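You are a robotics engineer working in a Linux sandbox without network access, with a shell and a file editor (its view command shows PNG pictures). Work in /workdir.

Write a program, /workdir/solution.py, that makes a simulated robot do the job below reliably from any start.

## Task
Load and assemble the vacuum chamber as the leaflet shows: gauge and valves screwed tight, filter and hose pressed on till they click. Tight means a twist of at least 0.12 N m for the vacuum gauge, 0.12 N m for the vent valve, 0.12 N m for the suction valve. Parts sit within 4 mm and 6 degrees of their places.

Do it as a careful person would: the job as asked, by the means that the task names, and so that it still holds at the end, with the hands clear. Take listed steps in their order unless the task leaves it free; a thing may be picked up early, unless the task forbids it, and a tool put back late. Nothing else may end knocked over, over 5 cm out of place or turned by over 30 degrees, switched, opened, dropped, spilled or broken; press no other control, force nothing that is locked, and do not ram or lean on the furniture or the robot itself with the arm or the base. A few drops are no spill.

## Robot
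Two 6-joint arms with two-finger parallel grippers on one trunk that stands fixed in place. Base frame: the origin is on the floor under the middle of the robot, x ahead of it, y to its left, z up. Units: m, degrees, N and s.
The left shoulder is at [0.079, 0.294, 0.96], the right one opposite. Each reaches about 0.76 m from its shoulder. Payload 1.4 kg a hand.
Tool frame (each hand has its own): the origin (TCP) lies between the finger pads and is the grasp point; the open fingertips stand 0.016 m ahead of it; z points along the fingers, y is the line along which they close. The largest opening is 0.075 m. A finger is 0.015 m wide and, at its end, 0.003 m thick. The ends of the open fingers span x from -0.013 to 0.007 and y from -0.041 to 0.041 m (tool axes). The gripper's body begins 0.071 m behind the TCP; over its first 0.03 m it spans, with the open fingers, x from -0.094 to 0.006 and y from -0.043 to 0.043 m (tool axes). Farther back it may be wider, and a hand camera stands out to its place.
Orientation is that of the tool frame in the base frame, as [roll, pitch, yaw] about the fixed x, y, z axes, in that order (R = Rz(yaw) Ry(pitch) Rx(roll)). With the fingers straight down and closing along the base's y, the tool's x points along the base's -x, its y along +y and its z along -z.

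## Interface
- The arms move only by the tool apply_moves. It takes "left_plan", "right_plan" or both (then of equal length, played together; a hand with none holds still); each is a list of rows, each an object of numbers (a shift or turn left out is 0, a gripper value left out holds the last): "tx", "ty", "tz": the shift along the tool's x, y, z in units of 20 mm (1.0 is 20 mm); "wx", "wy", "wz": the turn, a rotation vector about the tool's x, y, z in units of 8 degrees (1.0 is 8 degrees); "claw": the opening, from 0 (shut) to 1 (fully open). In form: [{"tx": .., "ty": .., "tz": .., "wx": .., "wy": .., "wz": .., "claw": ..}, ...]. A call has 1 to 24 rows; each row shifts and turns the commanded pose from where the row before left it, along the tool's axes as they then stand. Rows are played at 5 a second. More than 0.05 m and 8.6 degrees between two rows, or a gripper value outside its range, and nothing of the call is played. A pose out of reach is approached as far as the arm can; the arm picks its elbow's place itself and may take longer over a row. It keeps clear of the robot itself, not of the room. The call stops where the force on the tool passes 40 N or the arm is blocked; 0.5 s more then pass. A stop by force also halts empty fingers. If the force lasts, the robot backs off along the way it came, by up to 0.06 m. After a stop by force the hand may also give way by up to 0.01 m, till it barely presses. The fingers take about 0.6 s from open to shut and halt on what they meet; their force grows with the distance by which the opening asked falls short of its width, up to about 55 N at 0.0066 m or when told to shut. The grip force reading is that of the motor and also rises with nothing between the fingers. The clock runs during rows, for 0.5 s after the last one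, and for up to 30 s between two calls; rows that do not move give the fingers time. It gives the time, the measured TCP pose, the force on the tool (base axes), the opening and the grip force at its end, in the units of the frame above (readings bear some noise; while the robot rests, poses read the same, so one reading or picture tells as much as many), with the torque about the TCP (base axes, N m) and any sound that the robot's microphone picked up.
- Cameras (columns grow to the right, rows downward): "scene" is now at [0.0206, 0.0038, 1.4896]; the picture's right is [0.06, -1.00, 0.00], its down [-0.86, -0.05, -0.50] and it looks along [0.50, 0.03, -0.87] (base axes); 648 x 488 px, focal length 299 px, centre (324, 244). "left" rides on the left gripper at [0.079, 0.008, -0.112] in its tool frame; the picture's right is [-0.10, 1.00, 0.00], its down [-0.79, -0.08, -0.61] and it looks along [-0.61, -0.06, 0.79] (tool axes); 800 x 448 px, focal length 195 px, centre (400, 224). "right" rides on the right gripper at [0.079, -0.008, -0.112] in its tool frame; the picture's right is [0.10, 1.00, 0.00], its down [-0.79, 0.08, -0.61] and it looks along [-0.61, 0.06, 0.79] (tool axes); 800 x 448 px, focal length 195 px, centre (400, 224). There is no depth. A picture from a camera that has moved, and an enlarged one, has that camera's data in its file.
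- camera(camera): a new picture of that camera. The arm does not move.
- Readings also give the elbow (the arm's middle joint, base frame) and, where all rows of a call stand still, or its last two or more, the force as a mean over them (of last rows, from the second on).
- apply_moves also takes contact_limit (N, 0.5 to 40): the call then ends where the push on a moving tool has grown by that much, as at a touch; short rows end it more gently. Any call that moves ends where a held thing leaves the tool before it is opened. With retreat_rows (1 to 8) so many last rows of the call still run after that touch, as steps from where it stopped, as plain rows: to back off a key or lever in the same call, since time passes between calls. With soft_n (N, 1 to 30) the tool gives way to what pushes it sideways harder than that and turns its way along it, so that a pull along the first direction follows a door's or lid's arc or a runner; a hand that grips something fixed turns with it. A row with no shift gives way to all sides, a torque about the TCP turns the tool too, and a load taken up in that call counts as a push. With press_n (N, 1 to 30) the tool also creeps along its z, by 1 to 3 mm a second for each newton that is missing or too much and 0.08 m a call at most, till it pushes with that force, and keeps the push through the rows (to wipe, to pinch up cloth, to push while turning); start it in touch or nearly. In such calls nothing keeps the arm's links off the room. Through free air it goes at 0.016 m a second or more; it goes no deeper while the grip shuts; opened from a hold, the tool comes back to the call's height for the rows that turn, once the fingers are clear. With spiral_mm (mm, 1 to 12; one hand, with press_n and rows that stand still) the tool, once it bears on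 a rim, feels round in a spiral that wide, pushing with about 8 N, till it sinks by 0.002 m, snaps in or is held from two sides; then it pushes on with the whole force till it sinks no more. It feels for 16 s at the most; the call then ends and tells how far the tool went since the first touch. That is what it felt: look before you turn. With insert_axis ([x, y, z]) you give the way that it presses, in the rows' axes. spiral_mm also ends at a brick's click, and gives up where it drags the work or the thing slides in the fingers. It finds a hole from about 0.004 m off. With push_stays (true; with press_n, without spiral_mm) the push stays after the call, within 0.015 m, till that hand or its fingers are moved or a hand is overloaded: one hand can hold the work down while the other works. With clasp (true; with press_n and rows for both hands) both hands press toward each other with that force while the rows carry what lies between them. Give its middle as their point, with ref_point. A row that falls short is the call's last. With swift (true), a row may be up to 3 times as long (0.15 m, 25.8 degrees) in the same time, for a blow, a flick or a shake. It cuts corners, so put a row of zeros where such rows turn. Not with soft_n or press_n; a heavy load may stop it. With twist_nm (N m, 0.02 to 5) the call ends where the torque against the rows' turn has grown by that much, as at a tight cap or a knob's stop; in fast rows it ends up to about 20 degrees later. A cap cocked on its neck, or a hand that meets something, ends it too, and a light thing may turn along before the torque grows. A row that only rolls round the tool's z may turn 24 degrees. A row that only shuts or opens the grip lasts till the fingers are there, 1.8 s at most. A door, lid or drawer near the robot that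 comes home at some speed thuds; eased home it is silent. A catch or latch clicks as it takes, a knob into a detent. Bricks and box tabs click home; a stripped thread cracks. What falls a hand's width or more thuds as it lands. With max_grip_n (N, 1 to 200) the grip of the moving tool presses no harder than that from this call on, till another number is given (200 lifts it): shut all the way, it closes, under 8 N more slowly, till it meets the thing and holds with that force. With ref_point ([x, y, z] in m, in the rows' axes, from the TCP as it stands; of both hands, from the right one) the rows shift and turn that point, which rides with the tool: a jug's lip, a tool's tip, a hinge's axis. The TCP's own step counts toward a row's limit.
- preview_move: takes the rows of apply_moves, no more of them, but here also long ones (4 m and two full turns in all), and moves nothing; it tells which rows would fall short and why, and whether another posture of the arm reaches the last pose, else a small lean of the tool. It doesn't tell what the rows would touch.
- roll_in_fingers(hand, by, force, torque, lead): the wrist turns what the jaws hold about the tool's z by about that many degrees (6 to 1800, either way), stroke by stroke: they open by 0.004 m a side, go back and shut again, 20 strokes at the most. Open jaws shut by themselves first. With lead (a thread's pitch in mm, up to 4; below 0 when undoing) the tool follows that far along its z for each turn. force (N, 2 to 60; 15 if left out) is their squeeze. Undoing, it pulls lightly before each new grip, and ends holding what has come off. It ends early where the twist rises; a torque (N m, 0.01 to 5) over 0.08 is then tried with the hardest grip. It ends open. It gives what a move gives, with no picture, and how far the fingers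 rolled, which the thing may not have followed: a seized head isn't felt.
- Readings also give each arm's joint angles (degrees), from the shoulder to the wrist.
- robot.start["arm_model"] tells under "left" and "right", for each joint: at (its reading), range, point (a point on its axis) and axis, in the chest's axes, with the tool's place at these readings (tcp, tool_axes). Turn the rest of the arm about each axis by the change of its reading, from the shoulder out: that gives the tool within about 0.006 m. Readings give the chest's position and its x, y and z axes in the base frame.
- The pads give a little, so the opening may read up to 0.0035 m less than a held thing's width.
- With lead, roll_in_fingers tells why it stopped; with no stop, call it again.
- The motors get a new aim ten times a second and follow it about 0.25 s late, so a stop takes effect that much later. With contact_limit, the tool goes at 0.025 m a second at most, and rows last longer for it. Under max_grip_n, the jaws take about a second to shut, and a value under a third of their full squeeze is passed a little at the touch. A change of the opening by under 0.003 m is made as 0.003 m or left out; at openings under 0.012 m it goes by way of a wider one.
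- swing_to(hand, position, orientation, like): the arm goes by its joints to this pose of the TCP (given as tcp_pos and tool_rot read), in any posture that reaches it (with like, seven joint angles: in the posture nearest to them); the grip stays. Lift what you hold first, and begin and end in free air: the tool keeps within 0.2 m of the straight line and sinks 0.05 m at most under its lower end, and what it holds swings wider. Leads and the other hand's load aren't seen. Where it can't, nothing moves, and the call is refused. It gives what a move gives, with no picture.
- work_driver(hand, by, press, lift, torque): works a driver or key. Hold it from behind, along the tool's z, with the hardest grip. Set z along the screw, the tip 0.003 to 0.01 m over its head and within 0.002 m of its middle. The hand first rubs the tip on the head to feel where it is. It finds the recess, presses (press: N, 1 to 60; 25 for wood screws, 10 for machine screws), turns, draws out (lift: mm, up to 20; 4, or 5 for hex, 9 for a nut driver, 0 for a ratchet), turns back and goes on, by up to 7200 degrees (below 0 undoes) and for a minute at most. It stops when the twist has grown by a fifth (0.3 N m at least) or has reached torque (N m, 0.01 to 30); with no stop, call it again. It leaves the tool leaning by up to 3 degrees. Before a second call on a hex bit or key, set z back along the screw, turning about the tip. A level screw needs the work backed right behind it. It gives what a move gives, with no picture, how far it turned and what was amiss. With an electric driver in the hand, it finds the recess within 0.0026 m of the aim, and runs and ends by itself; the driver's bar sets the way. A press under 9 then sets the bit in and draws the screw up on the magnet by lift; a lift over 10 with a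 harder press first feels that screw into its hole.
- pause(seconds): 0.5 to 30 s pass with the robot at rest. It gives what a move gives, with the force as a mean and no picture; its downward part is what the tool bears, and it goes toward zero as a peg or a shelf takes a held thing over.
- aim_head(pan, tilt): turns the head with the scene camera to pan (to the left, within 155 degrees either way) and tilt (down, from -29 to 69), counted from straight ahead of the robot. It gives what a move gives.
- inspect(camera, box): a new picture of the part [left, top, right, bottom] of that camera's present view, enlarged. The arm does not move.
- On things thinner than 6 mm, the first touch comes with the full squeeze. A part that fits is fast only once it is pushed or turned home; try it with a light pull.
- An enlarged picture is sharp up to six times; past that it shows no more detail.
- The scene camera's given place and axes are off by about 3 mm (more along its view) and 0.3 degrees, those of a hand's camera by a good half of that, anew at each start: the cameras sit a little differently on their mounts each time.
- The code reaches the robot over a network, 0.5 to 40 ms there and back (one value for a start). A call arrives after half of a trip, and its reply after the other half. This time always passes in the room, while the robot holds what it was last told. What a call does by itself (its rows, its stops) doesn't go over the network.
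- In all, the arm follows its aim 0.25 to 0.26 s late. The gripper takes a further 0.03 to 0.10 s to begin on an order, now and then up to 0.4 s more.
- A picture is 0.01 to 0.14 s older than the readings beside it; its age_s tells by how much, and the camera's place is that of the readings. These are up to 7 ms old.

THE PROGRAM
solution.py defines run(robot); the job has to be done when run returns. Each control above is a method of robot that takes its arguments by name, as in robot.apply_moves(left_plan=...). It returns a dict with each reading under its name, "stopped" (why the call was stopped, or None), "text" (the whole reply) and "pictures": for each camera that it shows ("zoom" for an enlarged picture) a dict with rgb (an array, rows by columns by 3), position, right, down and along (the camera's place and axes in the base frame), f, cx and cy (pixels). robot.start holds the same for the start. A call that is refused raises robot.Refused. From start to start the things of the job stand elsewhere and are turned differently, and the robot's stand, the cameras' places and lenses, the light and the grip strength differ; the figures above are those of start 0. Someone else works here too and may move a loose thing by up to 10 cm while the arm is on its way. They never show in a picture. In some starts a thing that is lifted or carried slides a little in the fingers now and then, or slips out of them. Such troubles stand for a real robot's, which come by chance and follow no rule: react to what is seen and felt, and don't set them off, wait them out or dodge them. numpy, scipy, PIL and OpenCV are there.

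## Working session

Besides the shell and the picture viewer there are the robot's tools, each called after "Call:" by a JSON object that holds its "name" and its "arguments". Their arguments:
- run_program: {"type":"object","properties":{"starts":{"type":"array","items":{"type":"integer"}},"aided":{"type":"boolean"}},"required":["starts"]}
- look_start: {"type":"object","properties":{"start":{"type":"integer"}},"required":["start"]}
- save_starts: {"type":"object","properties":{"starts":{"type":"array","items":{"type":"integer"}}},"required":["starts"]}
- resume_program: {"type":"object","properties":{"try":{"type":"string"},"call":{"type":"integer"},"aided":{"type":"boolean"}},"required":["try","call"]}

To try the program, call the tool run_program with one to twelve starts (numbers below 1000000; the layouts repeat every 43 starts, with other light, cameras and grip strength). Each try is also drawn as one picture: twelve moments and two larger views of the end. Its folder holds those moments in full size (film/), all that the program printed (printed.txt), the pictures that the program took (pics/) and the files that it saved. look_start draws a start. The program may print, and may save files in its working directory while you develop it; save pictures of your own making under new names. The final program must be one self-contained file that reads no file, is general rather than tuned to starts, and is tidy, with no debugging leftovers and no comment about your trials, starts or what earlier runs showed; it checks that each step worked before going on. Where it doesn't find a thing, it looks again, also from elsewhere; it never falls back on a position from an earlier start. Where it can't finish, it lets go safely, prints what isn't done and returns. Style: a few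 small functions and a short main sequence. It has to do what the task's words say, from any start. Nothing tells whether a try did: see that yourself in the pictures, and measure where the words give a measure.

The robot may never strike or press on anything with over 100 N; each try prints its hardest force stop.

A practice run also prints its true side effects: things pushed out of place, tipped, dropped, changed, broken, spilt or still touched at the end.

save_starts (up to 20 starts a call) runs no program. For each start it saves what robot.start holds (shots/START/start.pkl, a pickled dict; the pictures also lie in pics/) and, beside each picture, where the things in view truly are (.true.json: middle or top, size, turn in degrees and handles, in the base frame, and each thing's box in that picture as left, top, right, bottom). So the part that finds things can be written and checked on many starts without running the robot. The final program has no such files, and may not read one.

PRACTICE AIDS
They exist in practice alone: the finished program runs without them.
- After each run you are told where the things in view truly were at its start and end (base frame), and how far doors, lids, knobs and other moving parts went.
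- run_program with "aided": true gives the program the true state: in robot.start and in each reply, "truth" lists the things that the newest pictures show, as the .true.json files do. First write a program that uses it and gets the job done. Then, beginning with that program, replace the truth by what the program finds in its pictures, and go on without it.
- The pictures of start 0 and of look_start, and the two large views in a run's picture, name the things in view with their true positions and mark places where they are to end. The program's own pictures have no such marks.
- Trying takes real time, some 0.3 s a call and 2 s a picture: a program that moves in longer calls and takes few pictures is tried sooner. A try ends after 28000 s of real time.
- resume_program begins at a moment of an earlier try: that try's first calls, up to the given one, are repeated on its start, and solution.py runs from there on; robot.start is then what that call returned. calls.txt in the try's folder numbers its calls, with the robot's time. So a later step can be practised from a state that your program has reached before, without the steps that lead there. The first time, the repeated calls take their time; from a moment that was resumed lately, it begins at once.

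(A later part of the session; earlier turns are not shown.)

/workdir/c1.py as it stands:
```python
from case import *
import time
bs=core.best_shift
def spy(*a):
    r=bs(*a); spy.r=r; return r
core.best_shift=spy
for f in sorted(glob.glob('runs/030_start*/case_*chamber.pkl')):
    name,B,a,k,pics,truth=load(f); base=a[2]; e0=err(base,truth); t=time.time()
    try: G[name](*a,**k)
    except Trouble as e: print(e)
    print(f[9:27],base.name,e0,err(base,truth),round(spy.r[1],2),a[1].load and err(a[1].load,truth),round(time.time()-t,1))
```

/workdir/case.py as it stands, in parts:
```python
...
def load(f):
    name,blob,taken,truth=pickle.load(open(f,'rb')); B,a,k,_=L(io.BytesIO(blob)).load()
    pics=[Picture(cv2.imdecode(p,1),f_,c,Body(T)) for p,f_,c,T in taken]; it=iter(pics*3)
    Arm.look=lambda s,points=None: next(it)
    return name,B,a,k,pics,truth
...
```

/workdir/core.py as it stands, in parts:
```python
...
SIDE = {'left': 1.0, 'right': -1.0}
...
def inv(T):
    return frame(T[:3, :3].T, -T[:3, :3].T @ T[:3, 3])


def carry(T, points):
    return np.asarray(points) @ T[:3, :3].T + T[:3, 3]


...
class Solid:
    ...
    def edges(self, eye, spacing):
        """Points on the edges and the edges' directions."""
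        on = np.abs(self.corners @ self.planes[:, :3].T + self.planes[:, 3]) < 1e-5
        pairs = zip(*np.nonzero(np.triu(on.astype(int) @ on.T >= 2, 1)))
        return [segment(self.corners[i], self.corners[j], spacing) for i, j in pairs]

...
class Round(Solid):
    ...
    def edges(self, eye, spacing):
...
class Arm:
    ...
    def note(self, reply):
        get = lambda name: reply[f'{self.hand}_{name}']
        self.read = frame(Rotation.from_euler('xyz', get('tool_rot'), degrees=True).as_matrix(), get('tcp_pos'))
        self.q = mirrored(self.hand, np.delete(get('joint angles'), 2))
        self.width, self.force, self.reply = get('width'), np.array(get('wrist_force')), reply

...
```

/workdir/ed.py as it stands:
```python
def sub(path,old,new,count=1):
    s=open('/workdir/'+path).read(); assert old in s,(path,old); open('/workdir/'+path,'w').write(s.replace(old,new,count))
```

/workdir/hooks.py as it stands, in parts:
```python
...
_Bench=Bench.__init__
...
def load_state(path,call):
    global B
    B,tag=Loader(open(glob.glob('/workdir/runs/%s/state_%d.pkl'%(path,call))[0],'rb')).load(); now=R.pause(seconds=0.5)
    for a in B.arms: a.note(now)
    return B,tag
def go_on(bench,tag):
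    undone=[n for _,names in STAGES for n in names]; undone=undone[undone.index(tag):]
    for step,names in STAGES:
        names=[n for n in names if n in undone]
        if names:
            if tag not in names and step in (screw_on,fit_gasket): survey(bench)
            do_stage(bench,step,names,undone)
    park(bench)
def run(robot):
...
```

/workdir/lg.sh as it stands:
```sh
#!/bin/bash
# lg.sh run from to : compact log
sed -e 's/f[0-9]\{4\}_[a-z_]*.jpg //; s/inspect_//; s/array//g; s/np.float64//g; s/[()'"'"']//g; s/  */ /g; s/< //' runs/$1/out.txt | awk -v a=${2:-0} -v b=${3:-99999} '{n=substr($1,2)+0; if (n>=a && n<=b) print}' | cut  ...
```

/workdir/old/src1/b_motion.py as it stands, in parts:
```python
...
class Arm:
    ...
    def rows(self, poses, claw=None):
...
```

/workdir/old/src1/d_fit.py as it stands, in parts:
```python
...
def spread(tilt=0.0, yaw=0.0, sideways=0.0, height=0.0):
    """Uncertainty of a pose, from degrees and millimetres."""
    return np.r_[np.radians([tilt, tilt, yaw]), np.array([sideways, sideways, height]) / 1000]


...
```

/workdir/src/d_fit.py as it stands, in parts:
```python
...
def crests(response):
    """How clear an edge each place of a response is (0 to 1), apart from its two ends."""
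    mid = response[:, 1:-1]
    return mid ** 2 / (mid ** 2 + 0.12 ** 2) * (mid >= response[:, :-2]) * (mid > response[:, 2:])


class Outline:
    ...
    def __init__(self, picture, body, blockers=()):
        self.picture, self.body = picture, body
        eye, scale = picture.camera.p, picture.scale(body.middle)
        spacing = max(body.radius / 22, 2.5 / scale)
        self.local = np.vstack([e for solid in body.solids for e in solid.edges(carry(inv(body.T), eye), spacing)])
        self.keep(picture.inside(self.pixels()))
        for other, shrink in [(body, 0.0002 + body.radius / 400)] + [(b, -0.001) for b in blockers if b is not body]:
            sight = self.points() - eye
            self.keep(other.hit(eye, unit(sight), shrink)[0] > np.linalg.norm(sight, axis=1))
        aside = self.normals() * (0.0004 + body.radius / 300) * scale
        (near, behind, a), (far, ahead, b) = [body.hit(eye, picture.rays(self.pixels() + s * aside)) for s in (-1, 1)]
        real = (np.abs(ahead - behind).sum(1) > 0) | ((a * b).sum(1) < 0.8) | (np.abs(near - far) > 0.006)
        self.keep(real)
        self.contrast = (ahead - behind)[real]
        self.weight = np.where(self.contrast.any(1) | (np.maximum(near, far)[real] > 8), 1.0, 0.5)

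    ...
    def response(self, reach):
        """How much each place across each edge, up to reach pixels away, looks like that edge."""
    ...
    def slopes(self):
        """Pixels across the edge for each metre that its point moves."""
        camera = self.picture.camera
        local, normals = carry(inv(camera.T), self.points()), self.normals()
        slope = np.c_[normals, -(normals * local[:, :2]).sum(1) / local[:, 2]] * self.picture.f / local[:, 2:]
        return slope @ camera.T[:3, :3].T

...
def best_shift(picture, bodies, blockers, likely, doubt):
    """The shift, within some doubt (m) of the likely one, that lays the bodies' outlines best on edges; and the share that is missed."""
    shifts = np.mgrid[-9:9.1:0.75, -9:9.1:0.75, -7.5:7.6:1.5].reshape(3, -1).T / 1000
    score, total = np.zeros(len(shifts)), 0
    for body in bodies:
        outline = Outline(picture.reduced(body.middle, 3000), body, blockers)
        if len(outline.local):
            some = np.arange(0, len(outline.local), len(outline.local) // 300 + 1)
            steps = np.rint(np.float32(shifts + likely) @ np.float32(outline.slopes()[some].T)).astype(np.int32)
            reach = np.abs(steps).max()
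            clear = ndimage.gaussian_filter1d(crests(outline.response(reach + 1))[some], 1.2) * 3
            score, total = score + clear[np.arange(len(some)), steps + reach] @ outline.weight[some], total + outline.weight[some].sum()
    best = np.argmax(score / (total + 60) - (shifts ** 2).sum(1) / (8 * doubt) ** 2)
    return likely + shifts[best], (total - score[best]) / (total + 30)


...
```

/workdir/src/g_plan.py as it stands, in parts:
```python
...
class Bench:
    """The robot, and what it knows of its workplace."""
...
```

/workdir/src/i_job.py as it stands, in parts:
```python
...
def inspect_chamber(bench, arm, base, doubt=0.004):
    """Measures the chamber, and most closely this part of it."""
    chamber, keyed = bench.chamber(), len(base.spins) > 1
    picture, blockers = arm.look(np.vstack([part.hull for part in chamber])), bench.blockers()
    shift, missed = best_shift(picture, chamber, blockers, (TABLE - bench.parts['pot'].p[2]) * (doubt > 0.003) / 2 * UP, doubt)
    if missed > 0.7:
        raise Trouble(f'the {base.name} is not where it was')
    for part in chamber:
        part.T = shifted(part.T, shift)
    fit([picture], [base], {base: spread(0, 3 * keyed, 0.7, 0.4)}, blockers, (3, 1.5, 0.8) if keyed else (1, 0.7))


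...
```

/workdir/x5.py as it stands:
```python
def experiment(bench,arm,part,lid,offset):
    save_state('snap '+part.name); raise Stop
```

View /workdir/v/m.jpg

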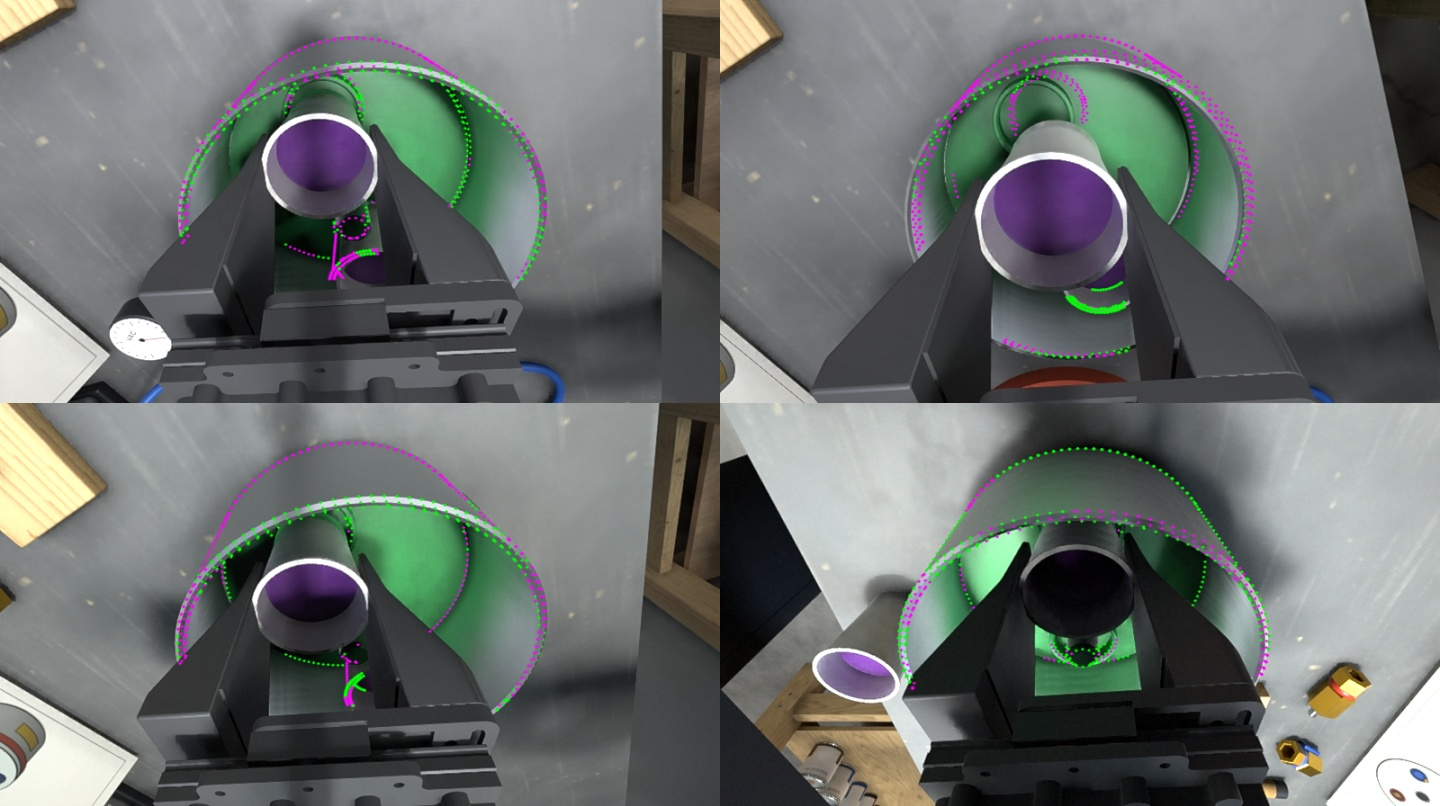

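```bash
cd /workdir; python - <<'E'
from ed import sub
sub('src/d_fit.py','''        spacing = max(body.radius / 22, 2.5 / scale)
        self.local = np.vstack([e for solid in body.solids for e in solid.edges(carry(inv(body.T), eye), spacing)])''','''        self.spacing = max(body.radius / 22, 2.5 / scale)
        self.local = np.vstack([e for solid in body.solids for e in solid.edges(carry(inv(body.T), eye), self.spacing)])''')
sub('src/d_fit.py','''            some = np.arange(0, len(outline.local), len(outline.local) // 300 + 1)
            steps = np.rint(np.float32(shifts + likely) @ np.float32(outline.slopes()[some].T)).astype(np.int32)
            reach = np.abs(steps).max()
            clear = ndimage.gaussian_filter1d(crests(outline.response(reach + 1))[some], 1.2) * 3
            score, total = score + clear[np.arange(len(some)), steps + reach] @ outline.weight[some], total + outline.weight[some].sum()
''','''            steps = np.rint(np.float32(shifts + likely) @ np.float32(outline.slopes().T)).astype(np.int32)
            reach, weight = np.abs(steps).max(), outline.weight * outline.spacing / 0.005
            clear = ndimage.gaussian_filter1d(crests(outline.response(reach + 1)), 1.2) * 3
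            score, total = score + clear[np.arange(len(clear)), steps + reach] @ weight, total + weight.sum()
''')
sub('src/i_job.py','spread(0, 3 * keyed, 0.7, 0.4)','spread(0, 700 * doubt * keyed, 0.7, 0.4)')
sub('hooks.py','''    for a in B.arms: a.note(now)
''','''    for a in B.arms: a.note(now)
    class Fake: start=dict(now,pictures={h:dict(rgb=np.zeros((64,64,3)),f=1,cx=0,cy=0,right=[1,0,0],down=[0,1,0],along=[0,0,1],position=[0,0,0]) for h in SIDE})
    new=Bench.__new__(Bench); _Bench(new,Fake); B.trunk=new.trunk
    for k,v in vars(new).items(): vars(B).setdefault(k,v)
    for a,n in zip(B.arms,new.arms):
        for k,v in vars(n).items(): vars(a).setdefault(k,v)
    for n,p in new.parts.items():
        for k,v in vars(p).items():
            if k in ('holds','squeeze','hover','spare','marks','rests','spins') or k not in vars(B.parts[n]): setattr(B.parts[n],k,v)
''')
E
echo "RESUME=('030_start4',155)" > xr.py; python build.py hooks.py x5.py xr.py; python c1.py | grep "0147\|0151\|0162\|0167\|0170\|0109\|0204"; (top -b -d 60 -n 8 -o %CPU | grep -A4 "PID USER" > /tmp/top.txt &)
```

```text
start0/case_0147_i carrier [-2.2 -6.8  4.6] [-0.1 -9.6  2.5] 0.59 [ 0.2 -8.4  5.4] 0.1
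start0/case_0151_i carrier [ -0.1 -10.    2.5] [ -1.8 -11.9   1.5] 0.6 [ -1.6 -10.9   3.7] 0.1
start16/case_0162_ carrier [ 3.8 -0.6  6.2] [ 4.4 -3.3  3.4] 0.57 [ 4.1 -1.2  5.6] 0.1
start16/case_0167_ carrier [ 4.4 -3.5  3.3] [ 2.4 -3.6  3.5] 0.6 [ 2.1 -2.4  5.5] 0.1
start16/case_0170_ carrier [ 2.4 -3.7  3.5] [ 1.5 -4.7  3.6] 0.58 [ 1.4 -2.6  5.4] 0.1
start16/case_0204_ pot [ 7.5 -2.9  5.3] [ 1.1 -0.4  7. ] 0.56 [ 1.2 -1.7  4.4] 0.2
start4/case_0109_i carrier [-2.4 -3.6  0. ] [-3.2 -4.4 -0.1] 0.59 [-1.5 -4.7  1. ] 0.1
```

Call:
{"name": "resume_program", "arguments": {"try": "030_start4", "call": 155, "aided": true}}

```text
start 4: the program ran to its end; ended at 1186 s after 449 calls; force stops 0; side effects: vc suction is still touched; picture: runs/031_start4/film.png
truly, at the start (base frame, m): chamber pot middle [0.382, 0.069, 0.782], turned -90.0 degrees; cup carrier middle [0.328, 0.263, 0.774], turned -79.0 degrees; silicone cup middle [0.277, 0.427, 0.769], turned -133.0 degrees; silicone cup middle [0.254, 0.037, 0.769], turned 107.0 degrees; rim gasket middle [0.524, 0.311, 0.747], turned -89.0 degrees; chamber lid middle [0.362, -0.164, 0.76], turned -93.0 degrees; vacuum gauge middle [0.56, -0.333, 0.764], turned 44.0 degrees; vent valve middle [0.586, -0.044, 0.75], turned -18.0 degrees; suction valve middle [0.598, -0.14, 0.75], turned 50.0 degrees; air filter middle [0.584, -0.205, 0.749], turned 95.0 degrees; hose coupler middle [0.405, 0.435, 0.763], turned -90.0 degrees; fittings holder middle [0.507, -0.174, 0.752], turned -88.0 degrees; vacuum hose middle [0.649, 0.395, 0.754]
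truly, at the end (base frame, m): chamber pot middle [0.382, 0.069, 0.782], turned -90.0 degrees; cup carrier middle [0.382, 0.07, 0.78], turned -89.0 degrees; silicone cup middle [0.381, 0.112, 0.779], turned 98.0 degrees; silicone cup middle [0.383, 0.029, 0.779], turned -81.0 degrees; rim gasket middle [0.381, 0.069, 0.821], turned 111.0 degrees; chamber lid middle [0.381, 0.068, 0.842], turned -95.0 degrees; vacuum gauge middle [0.437, 0.063, 0.867], turned 149.0 degrees; vent valve middle [0.347, 0.022, 0.87], turned -95.0 degrees; suction valve middle [0.588, -0.14, 0.782], turned 48.0 degrees; air filter middle [0.584, -0.205, 0.749], turned 95.0 degrees; hose coupler middle [0.405, 0.435, 0.763], turned -90.0 degrees; fittings holder middle [0.507, -0.174, 0.752], turned -88.0 degrees; leaflet middle [0.756, -0.037, 0.873], turned -88.0 degrees; vacuum pump middle [0.755, 0.269, 0.809], turned -90.0 degrees
the right arm was stopped: stopped in row 6 (right hand): the held thing left the tool; the commanded pose is now the measured one
a pose is out of the right arm's reach
a pose is out of the right arm's reach
a pose is out of the right arm's reach
```

```bash
cd /workdir; tail -12 /tmp/top.txt; ./lg.sh 031_start4 | grep -v "> pick\|> appr\|END\|> clear\|> line" | cut -c1-150 | head -130
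```

```text
--
  PID USER      PR  NI    VIRT    RES    SHR S  %CPU  %MEM     TIME+ COMMAND
 6055 agent     20   0  465412 148316  58796 R   5.6   3.6   0:03.76 python3.13
  440 root      20   0   21172  14600   4680 S   0.5   0.4   1:14.08 python3.13
    1 root      10 -10   67644  14996  10128 S   0.2   0.4   0:44.34 process_a+
 5114 root      20   0       0      0      0 I   0.2   0.0   0:06.63 kdamond.0
--
  PID USER      PR  NI    VIRT    RES    SHR S  %CPU  %MEM     TIME+ COMMAND
 6055 agent     20   0  925404 506292  62928 S  38.6  12.4   0:26.97 python3.13
  440 root      20   0   21172  14600   4680 S   0.5   0.4   1:14.37 python3.13
    1 root      10 -10   67092  14456  10128 S   0.2   0.4   0:44.49 process_a+
 5114 root      20   0       0      0      0 I   0.2   0.0   0:06.74 kdamond.0
[1 323s] STATE 1 lid
[3 328s] part right lid [0.61], [-2.2 0.5 2. ] tilt 0/0
[3 328s] approach lid right [ 358. -164. 774.] pitch 20 yaw -2 cost 1.1 open 49 hold [-0. -2.4 35.6] -> right [377. 68. 862.] pitch 20 yaw 1
[6 337s] part right lid [0.6], [-1.5 -0.3 2.5] tilt 0/0
[10 342s] load right [0.53], [ 0.2 -0.5 3.4] tilt 3/2, w 24.1
[11 344s] TROUBLE in line_up the right arm was stopped: stopped in row 6 right hand: the held thing left the tool; the commanded pose is now the measu
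[24 351s] survey pump ? leaf 16 lid 0 pot 2 hold 1 gaug 1 suct 6 vent 4 filt 3 coup 5
[24 351s] STATE 24 lid
[26 377s] part right lid [0.61], [-1.2 0.4 2.4] tilt 0/0
[26 377s] approach lid right [ 340. -170. 774.] pitch 20 yaw -3 cost 1.1 open 49 hold [-0. -2.4 35.6] -> right [377. 68. 862.] pitch 20 yaw 1
[29 386s] part right lid [0.6], [-0.2 -1.1 2.5] tilt 0/0
[33 391s] load right [0.51], [ 0.2 -0.9 3. ] tilt 2/2, w 24.4
[35 395s] load right [0.56], [1.5 3.8 3.2] tilt 2/2, w 24.4
[36 395s] chamber right gasket [0.65, 0.3, 0.31, 0.0, 0.55], [0.2 4.3 2.9] tilt 0/0, yaw -159.2/113.0, rel [-33.9 24.6 40.3]
[42 413s] load right [0.56], [0.9 1.5 3.5] tilt 1/1, w 24.4
[43 413s] chamber right gasket [0.8, 0.0, 0.0, 0.0, 0.09], [0.1 2.2 2.7] tilt 0/0, yaw -159.2/113.0, rel [-1. -2.3 21.8]
[47 424s] load right [0.56], [0.3 1.6 3.6] tilt 0/1, w 24.4
[48 424s] chamber right gasket [0.76, 0.0, 0.0, 0.0, 0.08], [0. 2.6 1.3] tilt 0/0, yaw -159.2/113.0, rel [ 0.6 -0.3 21.3]
[53 429s] chamber right gasket [0.71, 0.0, 0.0, 0.0, 0.0], [-0.5 3.8 1.3] tilt 0/0, yaw -159.2/113.0, None
[54 429s] sits right lid gasket True, [0.52], [0.1 3.1 4.8] tilt 0/0, [-1.3, 0.6, 0. ]
[54 429s] DONE lid
[65 437s] survey pump ? leaf 16 pot 2 hold 1 gaug 1 suct 6 vent 4 filt 3 coup 5
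[65 437s] STATE 65 gauge
[65 437s] > set_on_stud gauge lid
[67 459s] part right gauge [0.86], [ 4.2 1.7 -2.6] tilt 0/0
[67 459s] approach gauge right [ 564. -331. 775.] pitch 20 yaw -59 cost 0.4 open 72 hold [ 0. 0. 38.] -> right [437. 75. 887.] pitch 20 yaw 45
[70 466s] part right gauge [0.85], [ 4.2 0.6 -2.5] tilt 1/0
[74 472s] load right [0.76], [ 5.1 -0.1 -1.1] tilt 1/1, w 46.2
[76 477s] load right [0.53], [-1.1 3.3 5. ] tilt 2/2, w 46.2
[77 477s] chamber right lid [0.65, 0.0, 0.08, 0.0, 0.0, 0.0], [-0.8 3.7 4.7] tilt 0/0, yaw -89.8/-90.0, rel [ 4.1 54.3 47.8]
[82 492s] load right [0.64], [0.3 5.5 0.6] tilt 3/3, w 46.2
[83 492s] chamber right lid [0.66, 0.0, 0.01, 0.0, 0.0, 0.0], [-0.1 4.3 4.8] tilt 0/0, yaw -89.8/-90.0, rel [-0.9 55.6 29.4]
[87 503s] load right [0.66], [0.5 3.6 1.2] tilt 0/1, w 46.2
[88 503s] chamber right lid [0.65, 0.0, 0.0, 0.0, 0.0, 0.0], [0.1 2.8 4.9] tilt 0/0, yaw -89.9/-90.0, rel [-1.7 56.4 33.9]
[90 507s] load right [0.66], [0.3 4.5 0.8] tilt 0/1, w 46.2
[91 507s] chamber right lid [0.63, 0.0, 0.83, 0.0, 0.0, 0.0], [-0.9 2.7 4.8] tilt 0/0, yaw -89.9/-90.0, rel [ 0.4 57.2 33.5]
[96 516s] load right [0.69], [2. 4.5 0.2] tilt 1/0, w 46.2
[97 516s] chamber right lid [0.57, 0.0, 0.0, 0.0, 0.0, 0.0], [0.8 3.6 4.6] tilt 0/0, yaw -90.1/-91.0, rel [-0.2 57.1 24. ]
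[100 519s] > tighten gauge lid
[100 519s] best_stroke gauge left [438. 74. 884.] pitch 5 yaw 84, 180
[104 531s] chamber left lid [0.47, 0.0, 0.52, 0.0, 0.0, 0.0, 0.55], [-4.2 0.1 0.4] tilt 0/0, yaw -92.3/-92.0, None
[105 531s] chamber left lid [0.53, 0.0, 0.54, 0.0, 0.0, 0.0, 0.5], [-4. -0.3 1.3] tilt 0/0, yaw -92.3/-92.0, None
[106 531s] sits left gauge lid True, [0.47], [-2.9 -1.1 -0.7] tilt 0/0, [0.6, 1.1, 0. ]
[116 560s] stroke 180 180 None w 67.7 F [1.0, -0.2, 4.1] M [-0.07, 0.04, 0.06]
[119 568s] chamber left lid [0.51, 0.0, 0.54, 0.0, 0.0, 0.0, 0.66], [-3.6 -1.3 2. ] tilt 0/0, yaw -92.5/-93.0, None
[127 585s] stroke 360 180 None w 68.1 F [5.5, -2.7, 6.8] M [0.15, 0.42, 0.03]
[130 594s] chamber left lid [0.53, 0.0, 0.57, 0.0, 0.0, 0.0, 0.63], [-4.1 -2.3 2.3] tilt 0/0, yaw -92.9/-93.0, None
[137 610s] stroke 540 180 None w 68.4 F [4.6, -3.3, 6.6] M [0.11, 0.35, 0.0]
[140 619s] chamber left lid [0.46, 0.0, 0.51, 0.0, 0.0, 0.0, 0.68], [-3.3 -1.9 1.3] tilt 0/0, yaw -93.0/-93.0, None
[144 624s] stroke 549 9 stopped in row 5 left hand: w 68.4 F [-0.9, 0.1, -0.2] M [-0.15, -0.36, -0.05]
[146 625s] chamber left lid [0.51, 0.0, 0.4, 0.0, 0.0, 0.0, 0.59], [-3.5 -1.9 2.4] tilt 0/0, yaw -93.2/-93.0, None
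[152 633s] stroke 569 20 stopped in row 8 left hand: w 67.7 F [-0.9, 0.3, 0.3] M [-0.13, -0.28, 0.0]
[154 634s] chamber left lid [0.58, 0.0, 0.21, 0.0, 0.0, 0.0, 0.6], [-3.5 -3.5 3.1] tilt 0/0, yaw -93.4/-93.0, None
[161 642s] stroke 580 11 stopped in row 4 left hand: w 68.1 F [-0.2, -1.1, -0.1] M [-0.13, -0.34, -0.05]
[163 643s] chamber left lid [0.62, 0.0, 0.21, 0.0, 0.0, 0.0, 0.53], [-3.4 -3.5 3.5] tilt 0/0, yaw -93.4/-93.0, None
[170 650s] stroke 590 9 stopped in row 3 left hand: w 67.7 F [0.1, -0.4, 0.3] M [-0.12, -0.33, 0.01]
[172 651s] chamber left lid [0.56, 0.0, 0.35, 0.0, 0.0, 0.0, 0.65], [-3.5 -3.2 2.5] tilt 0/0, yaw -93.4/-93.0, None
[176 658s] stroke 613 23 stopped in row 8 left hand: w 68.4 F [0.3, -0.6, -0.2] M [-0.12, -0.3, -0.04]
[178 660s] chamber left lid [0.61, 0.0, 0.29, 0.0, 0.0, 0.0, 0.57], [-3.8 -3.3 3.4] tilt 0/0, yaw -93.5/-93.0, None
[185 668s] stroke 630 17 stopped in row 5 left hand: w 68.4 F [0.6, -0.2, 0.5] M [-0.15, -0.31, -0.02]
[187 669s] chamber left lid [0.57, 0.0, 0.61, 0.0, 0.0, 0.0, 0.59], [-2.7 -2.2 2.8] tilt 0/0, yaw -93.2/-93.0, None
[194 679s] stroke 667 37 stopped in row 12 left hand: w 67.3 F [0.3, 0.2, 0.2] M [-0.23, -0.22, -0.03]
[196 681s] chamber left lid [0.54, 0.0, 0.66, 0.0, 0.0, 0.0, 0.65], [-3.3 -3. 2.7] tilt 0/0, yaw -93.6/-94.0, None
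[203 699s] stroke 847 180 None w 67.7 F [4.0, -2.4, 7.5] M [0.08, 0.32, 0.02]
[206 707s] chamber left lid [0.56, 0.0, 0.7, 0.0, 0.0, 0.0, 0.58], [-3.4 -3. 2.9] tilt 0/0, yaw -93.7/-94.0, None
[211 716s] stroke 868 22 stopped in row 12 left hand: w 68.1 F [-1.3, 0.3, -0.2] M [-0.15, -0.32, -0.03]
[213 717s] chamber left lid [0.59, 0.0, 0.52, 0.0, 0.0, 0.0, 0.63], [-2.7 -3.6 3.2] tilt 0/0, yaw -93.9/-94.0, None
[221 742s] stroke 1005 137 stopped in row 19 left hand: w 68.1 F [-0.1, -0.3, 0.3] M [-0.04, 0.06, 0.0]
[224 748s] chamber left lid [0.62, 0.0, 0.72, 0.0, 0.0, 0.0, 0.28], [-3.5 -2.4 3.3] tilt 0/0, yaw -94.3/-94.0, None
[229 754s] stroke 1007 2 stopped in row 3 left hand: w 68.1 F [1.6, -0.6, 1.4] M [-0.03, -0.14, -0.06]
[231 755s] chamber left lid [0.62, 0.0, 0.7, 0.0, 0.0, 0.0, 0.21], [-2.4 -3. 4.8] tilt 0/0, yaw -95.9/-96.0, None
[237 762s] stroke 1007 1 stopped in row 3 left hand: w 67.7 F [-1.0, 0.1, -1.1] M [-0.03, -0.32, 0.11]
[239 763s] chamber left lid [0.64, 0.0, 0.61, 0.0, 0.0, 0.0, 0.22], [-1.9 -1.5 4. ] tilt 0/0, yaw -96.0/-96.0, None
[246 771s] stroke 1007 0 stopped in row 3 left hand: w 68.1 F [1.9, -0.5, 0.0] M [-0.06, -0.1, 0.03]
[248 772s] chamber left lid [0.62, 0.0, 0.72, 0.0, 0.0, 0.0, 0.22], [-2.4 -2.9 3.8] tilt 0/0, yaw -95.8/-96.0, None
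[255 779s] stroke 1008 0 stopped in row 3 left hand: w 67.7 F [-0.6, -0.3, -0.2] M [-0.06, -0.27, 0.01]
[257 780s] chamber left lid [0.62, 0.0, 0.7, 0.0, 0.0, 0.0, 0.17], [-2.2 -3.8 5.1] tilt 0/0, yaw -96.1/-96.0, None
[261 785s] stroke 1009 1 stopped in row 5 left hand: w 68.1 F [-0.5, -0.8, -0.9] M [-0.12, -0.3, 0.1]
[264 787s] chamber left lid [0.65, 0.0, 0.78, 0.0, 0.0, 0.0, 0.73], [-4.3 -3. 4.2] tilt 0/0, yaw -96.0/-96.0, None
[265 787s] sits left gauge lid True, [0.74], [-3.5 -2.1 0.4] tilt 0/0, [-0.7, -0. , 0. ]
[265 787s] DONE gauge
[266 792s] STATE 266 suction valve
[266 792s] > set_on_stud suction valve lid
[269 800s] part right suction valve [0.73], [ 0.7 4.9 -0.8] tilt 92/91
[269 800s] approach suction valve right [ 597. -135. 758.] pitch 28 yaw -38 cost 1.9 open 48 hold [-3.6 6.9 25.5] -> right [ 337. -101. 761.] pitch 29
[272 809s] part right suction valve [0.84], [ 2.7 1.9 -4. ] tilt 91/91
[274 813s] part right suction valve [0.84], [ 2.8 0.9 -4.1] tilt 90/91
[278 818s] load right [0.83], [ 4.1 0.2 -2.4] tilt 91/91, w 25.9
[278 818s] > lay_down right
[278 818s] TROUBLE in lay_down a pose is out of the right arms reach
[278 818s] TROUBLE in set_on_stud a pose is out of the right arms reach
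[278 818s] > put_back right
[297 836s] survey pump ? leaf 16 pot 3 hold 1 suct 6 vent 4 filt 3 coup 5
[297 836s] STATE 297 vent valve
[297 836s] > set_on_stud vent valve lid
[300 861s] part right vent valve [0.73], [-3.3 5. -1.7] tilt 90/91
[300 861s] approach vent valve right [580. -46. 754.] pitch 40 yaw 75 cost 2.0 open 48 hold [-2.5 4.8 34.5] -> right [348. 17. 883.] pitch -50 yaw -68
[303 870s] part right vent valve [0.7], [-3.1 4.6 -3. ] tilt 91/91
[307 876s] load right [0.69], [-2.6 4.6 -0.5] tilt 90/90, w 25.5
[310 884s] load right [0.67], [-2. -0.1 -3.7] tilt 3/2, w 25.5
[311 884s] chamber right lid [0.7, 0.0, 0.82, 0.0, 0.0, 0.0], [-3.5 0. 16. ] tilt 0/0, yaw -95.4/-96.0, rel [ 56.1 -25. 56.9]
[314 891s] load right [0.68], [-1.8 0.3 -3.5] tilt 2/2, w 25.5
[315 891s] chamber right lid [0.72, 0.0, 0.0, 0.0, 0.0, 0.0], [-3. -0.3 16. ] tilt 0/0, yaw -95.4/-96.0, rel [ 46.8 -29.4 33.9]
[319 903s] load right [0.7], [-1.5 -0.2 -3.8] tilt 0/0, w 25.5
[320 903s] chamber right lid [0.71, 0.0, 0.0, 0.0, 0.0, 0.0], [-2.1 -1.1 16.2] tilt 0/0, yaw -95.6/-96.0, rel [ 48.2 -28.4 32.4]
[324 907s] load right [0.69], [-2.2 -0. -2. ] tilt 1/0, w 25.5
[325 907s] chamber right lid [0.7, 0.0, 0.0, 0.0, 0.0, 0.0], [-2.3 -0.2 16.9] tilt 0/0, yaw -95.1/-96.0, rel [ 48.2 -28.4 23.5]
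[328 911s] > tighten vent valve lid
[328 911s] best_stroke vent valve left [347. 23. 875.] pitch 0 yaw 71, 180
[331 921s] chamber left lid [0.62, 0.0, 0.75, 0.0, 0.0, 0.09, 0.48], [-3.4 -3.2 17.1] tilt 0/0, yaw -94.7/-96.0, None
[332 921s] chamber left lid [0.62, 0.0, 0.79, 0.0, 0.0, 0.09, 0.49], [-3.5 -3.4 17.2] tilt 0/0, yaw -94.5/-96.0, None
[333 921s] sits left vent valve lid True, [0.5], [-0.9 -3.6 0.3] tilt 0/0, [-2.3, -0.1, 0. ]
[342 946s] stroke 179 179 None w 44.0 F [4.3, -2.3, 5.8] M [0.07, 0.31, 0.02]
[345 955s] chamber left lid [0.62, 0.0, 0.47, 0.0, 0.0, 0.07, 0.41], [-3.7 -4. 17.3] tilt 0/0, yaw -95.2/-96.0, None
[352 971s] stroke 358 179 None w 44.0 F [-0.7, 0.2, 4.1] M [0.03, -0.27, 0.06]
[355 980s] chamber left lid [0.61, 0.0, 0.25, 0.0, 0.0, 0.08, 0.37], [-2.4 -3.9 17.4] tilt 0/0, yaw -95.4/-96.0, None
[361 996s] stroke 538 180 None w 44.0 F [5.1, -3.1, 5.9] M [0.15, 0.19, 0.07]
[364 1004s] chamber left lid [0.61, 0.0, 0.48, 0.0, 0.0, 0.07, 0.25], [-3.4 -4.2 17.3] tilt 0/0, yaw -95.4/-96.0, None
[370 1020s] stroke 718 180 None w 44.0 F [0.4, -0.6, 5.5] M [-0.18, -0.44, 0.06]
[373 1028s] chamber left lid [0.61, 0.0, 0.4, 0.0, 0.0, 0.08, 0.23], [-3.4 -4.2 17.4] tilt 0/0, yaw -95.3/-96.0, None
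[377 1037s] stroke 760 42 stopped in row 15 left hand: w 44.0 F [0.2, 0.7, -0.3] M [-0.25, -0.19, 0.01]
[379 1039s] chamber left lid [0.62, 0.0, 0.19, 0.0, 0.0, 0.14, 0.18], [-2.1 -3.7 17.2] tilt 0/0, yaw -94.0/-94.0, None
[388 1057s] stroke 939 179 None w 43.7 F [1.2, 0.7, 6.0] M [-0.08, -0.14, -0.01]
[391 1065s] chamber left lid [0.63, 0.0, 0.16, 0.0, 0.0, 0.14, 0.15], [-2.7 -4.1 17.2] tilt 0/0, yaw -94.1/-94.0, None
[398 1087s] stroke 1046 107 stopped in row 7 left hand: w 43.7 F [1.7, -0.5, 1.5] M [-0.05, 0.03, 0.03]
[401 1089s] chamber left lid [0.69, 0.0, 0.0, 0.0, 0.0, 0.0, 0.35], [-5. -0.7 20.1] tilt 0/0, yaw -94.5/-95.0, None
[402 1089s] sits left vent valve lid True, [0.55], [-2.9 -1. 2.3] tilt 0/0, [-1.2, -0.1, 0. ]
[402 1089s] DONE vent valve
[404 1096s] STATE 404 suction valve
[404 1096s] > set_on_stud suction valve lid
```

```bash
cd /workdir; head -3 runs/031_start4/calls.txt | cut -c1-200; tail -2 runs/031_start4/calls.txt | cut -c1-200; python - <<'E'
import sys; sys.path.insert(0,'src'); import dev, numpy as np
for run in ('031_start4','030_start0'):
    L=dev.load('runs/'+run); t=0; A=[]; kinds={}
    for p,e in zip(L,L[1:]):
        dt=e['real']-p['real']; r=e['reply']; kinds.setdefault(e['call'],[]).append(dt)
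        if e['call']=='apply_moves': A.append((1,r['time_s']-t if r['time_s']-t<8 else np.nan,len(r['pictures']),dt))
        t=r.get('time_s',t)
    print(run,L[-1]['real']-L[0]['real'],{k:(len(v),round(sum(v)),round(np.median(v),1)) for k,v in kinds.items()})
    A=np.array(A); A=A[np.isfinite(A[:,1])&(A[:,3]<15)]; print(np.linalg.lstsq(A[:,:3],A[:,3],rcond=None)[0],set(A[:,2]))
L=dev.load('runs/031_start4')
for n in (143,144,150,151,193,194):
    e=L[n]; rows=e['args'].get('left_plan'); 
    if rows and len(rows)>3: print(n,e['reply']['stopped'],[(round(r['wx']*8,1),round(r['wy']*8,1),round(r['wz']*8,1)) for r in rows[:9]])
E
```

```text
1 1.3 s aim_head
2 4.4 s apply_moves
3 7.1 s apply_moves
603 1185.5 s inspect
604 1185.8 s camera
031_start4 1383.449476480484 {'pause': (1, 1, np.float64(0.7)), 'apply_moves': (326, 1264, np.float64(2.3)), 'inspect': (117, 114, np.float64(1.0)), 'camera': (5, 5, np.float64(0.9))}
[0.0457 1.3731 0.    ] {np.float64(0.0)}
030_start0 1007.913122177124 {'aim_head': (1, 1, np.float64(1.3)), 'apply_moves': (153, 883, np.float64(3.2)), 'camera': (16, 21, np.float64(1.2)), 'inspect': (112, 103, np.float64(0.9))}
[0.6019 1.0446 0.    ] {np.float64(0.0)}
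150 stopped in row 8 (left hand): the torque grew by the amount asked; the commanded pose is now the measured one [(-2.4, -2.8, 2.4), (0.3, -0.0, 2.6), (0.3, 0.0, 4.9), (0.2, 0.0, 2.5), (0.2, 0.0, 2.5), (0.5, 0.0, 5.0), (0.2, 0.0, 2.5), (0.2, 0.0, 2.5), (0.5, 0.0, 5.0)]
```

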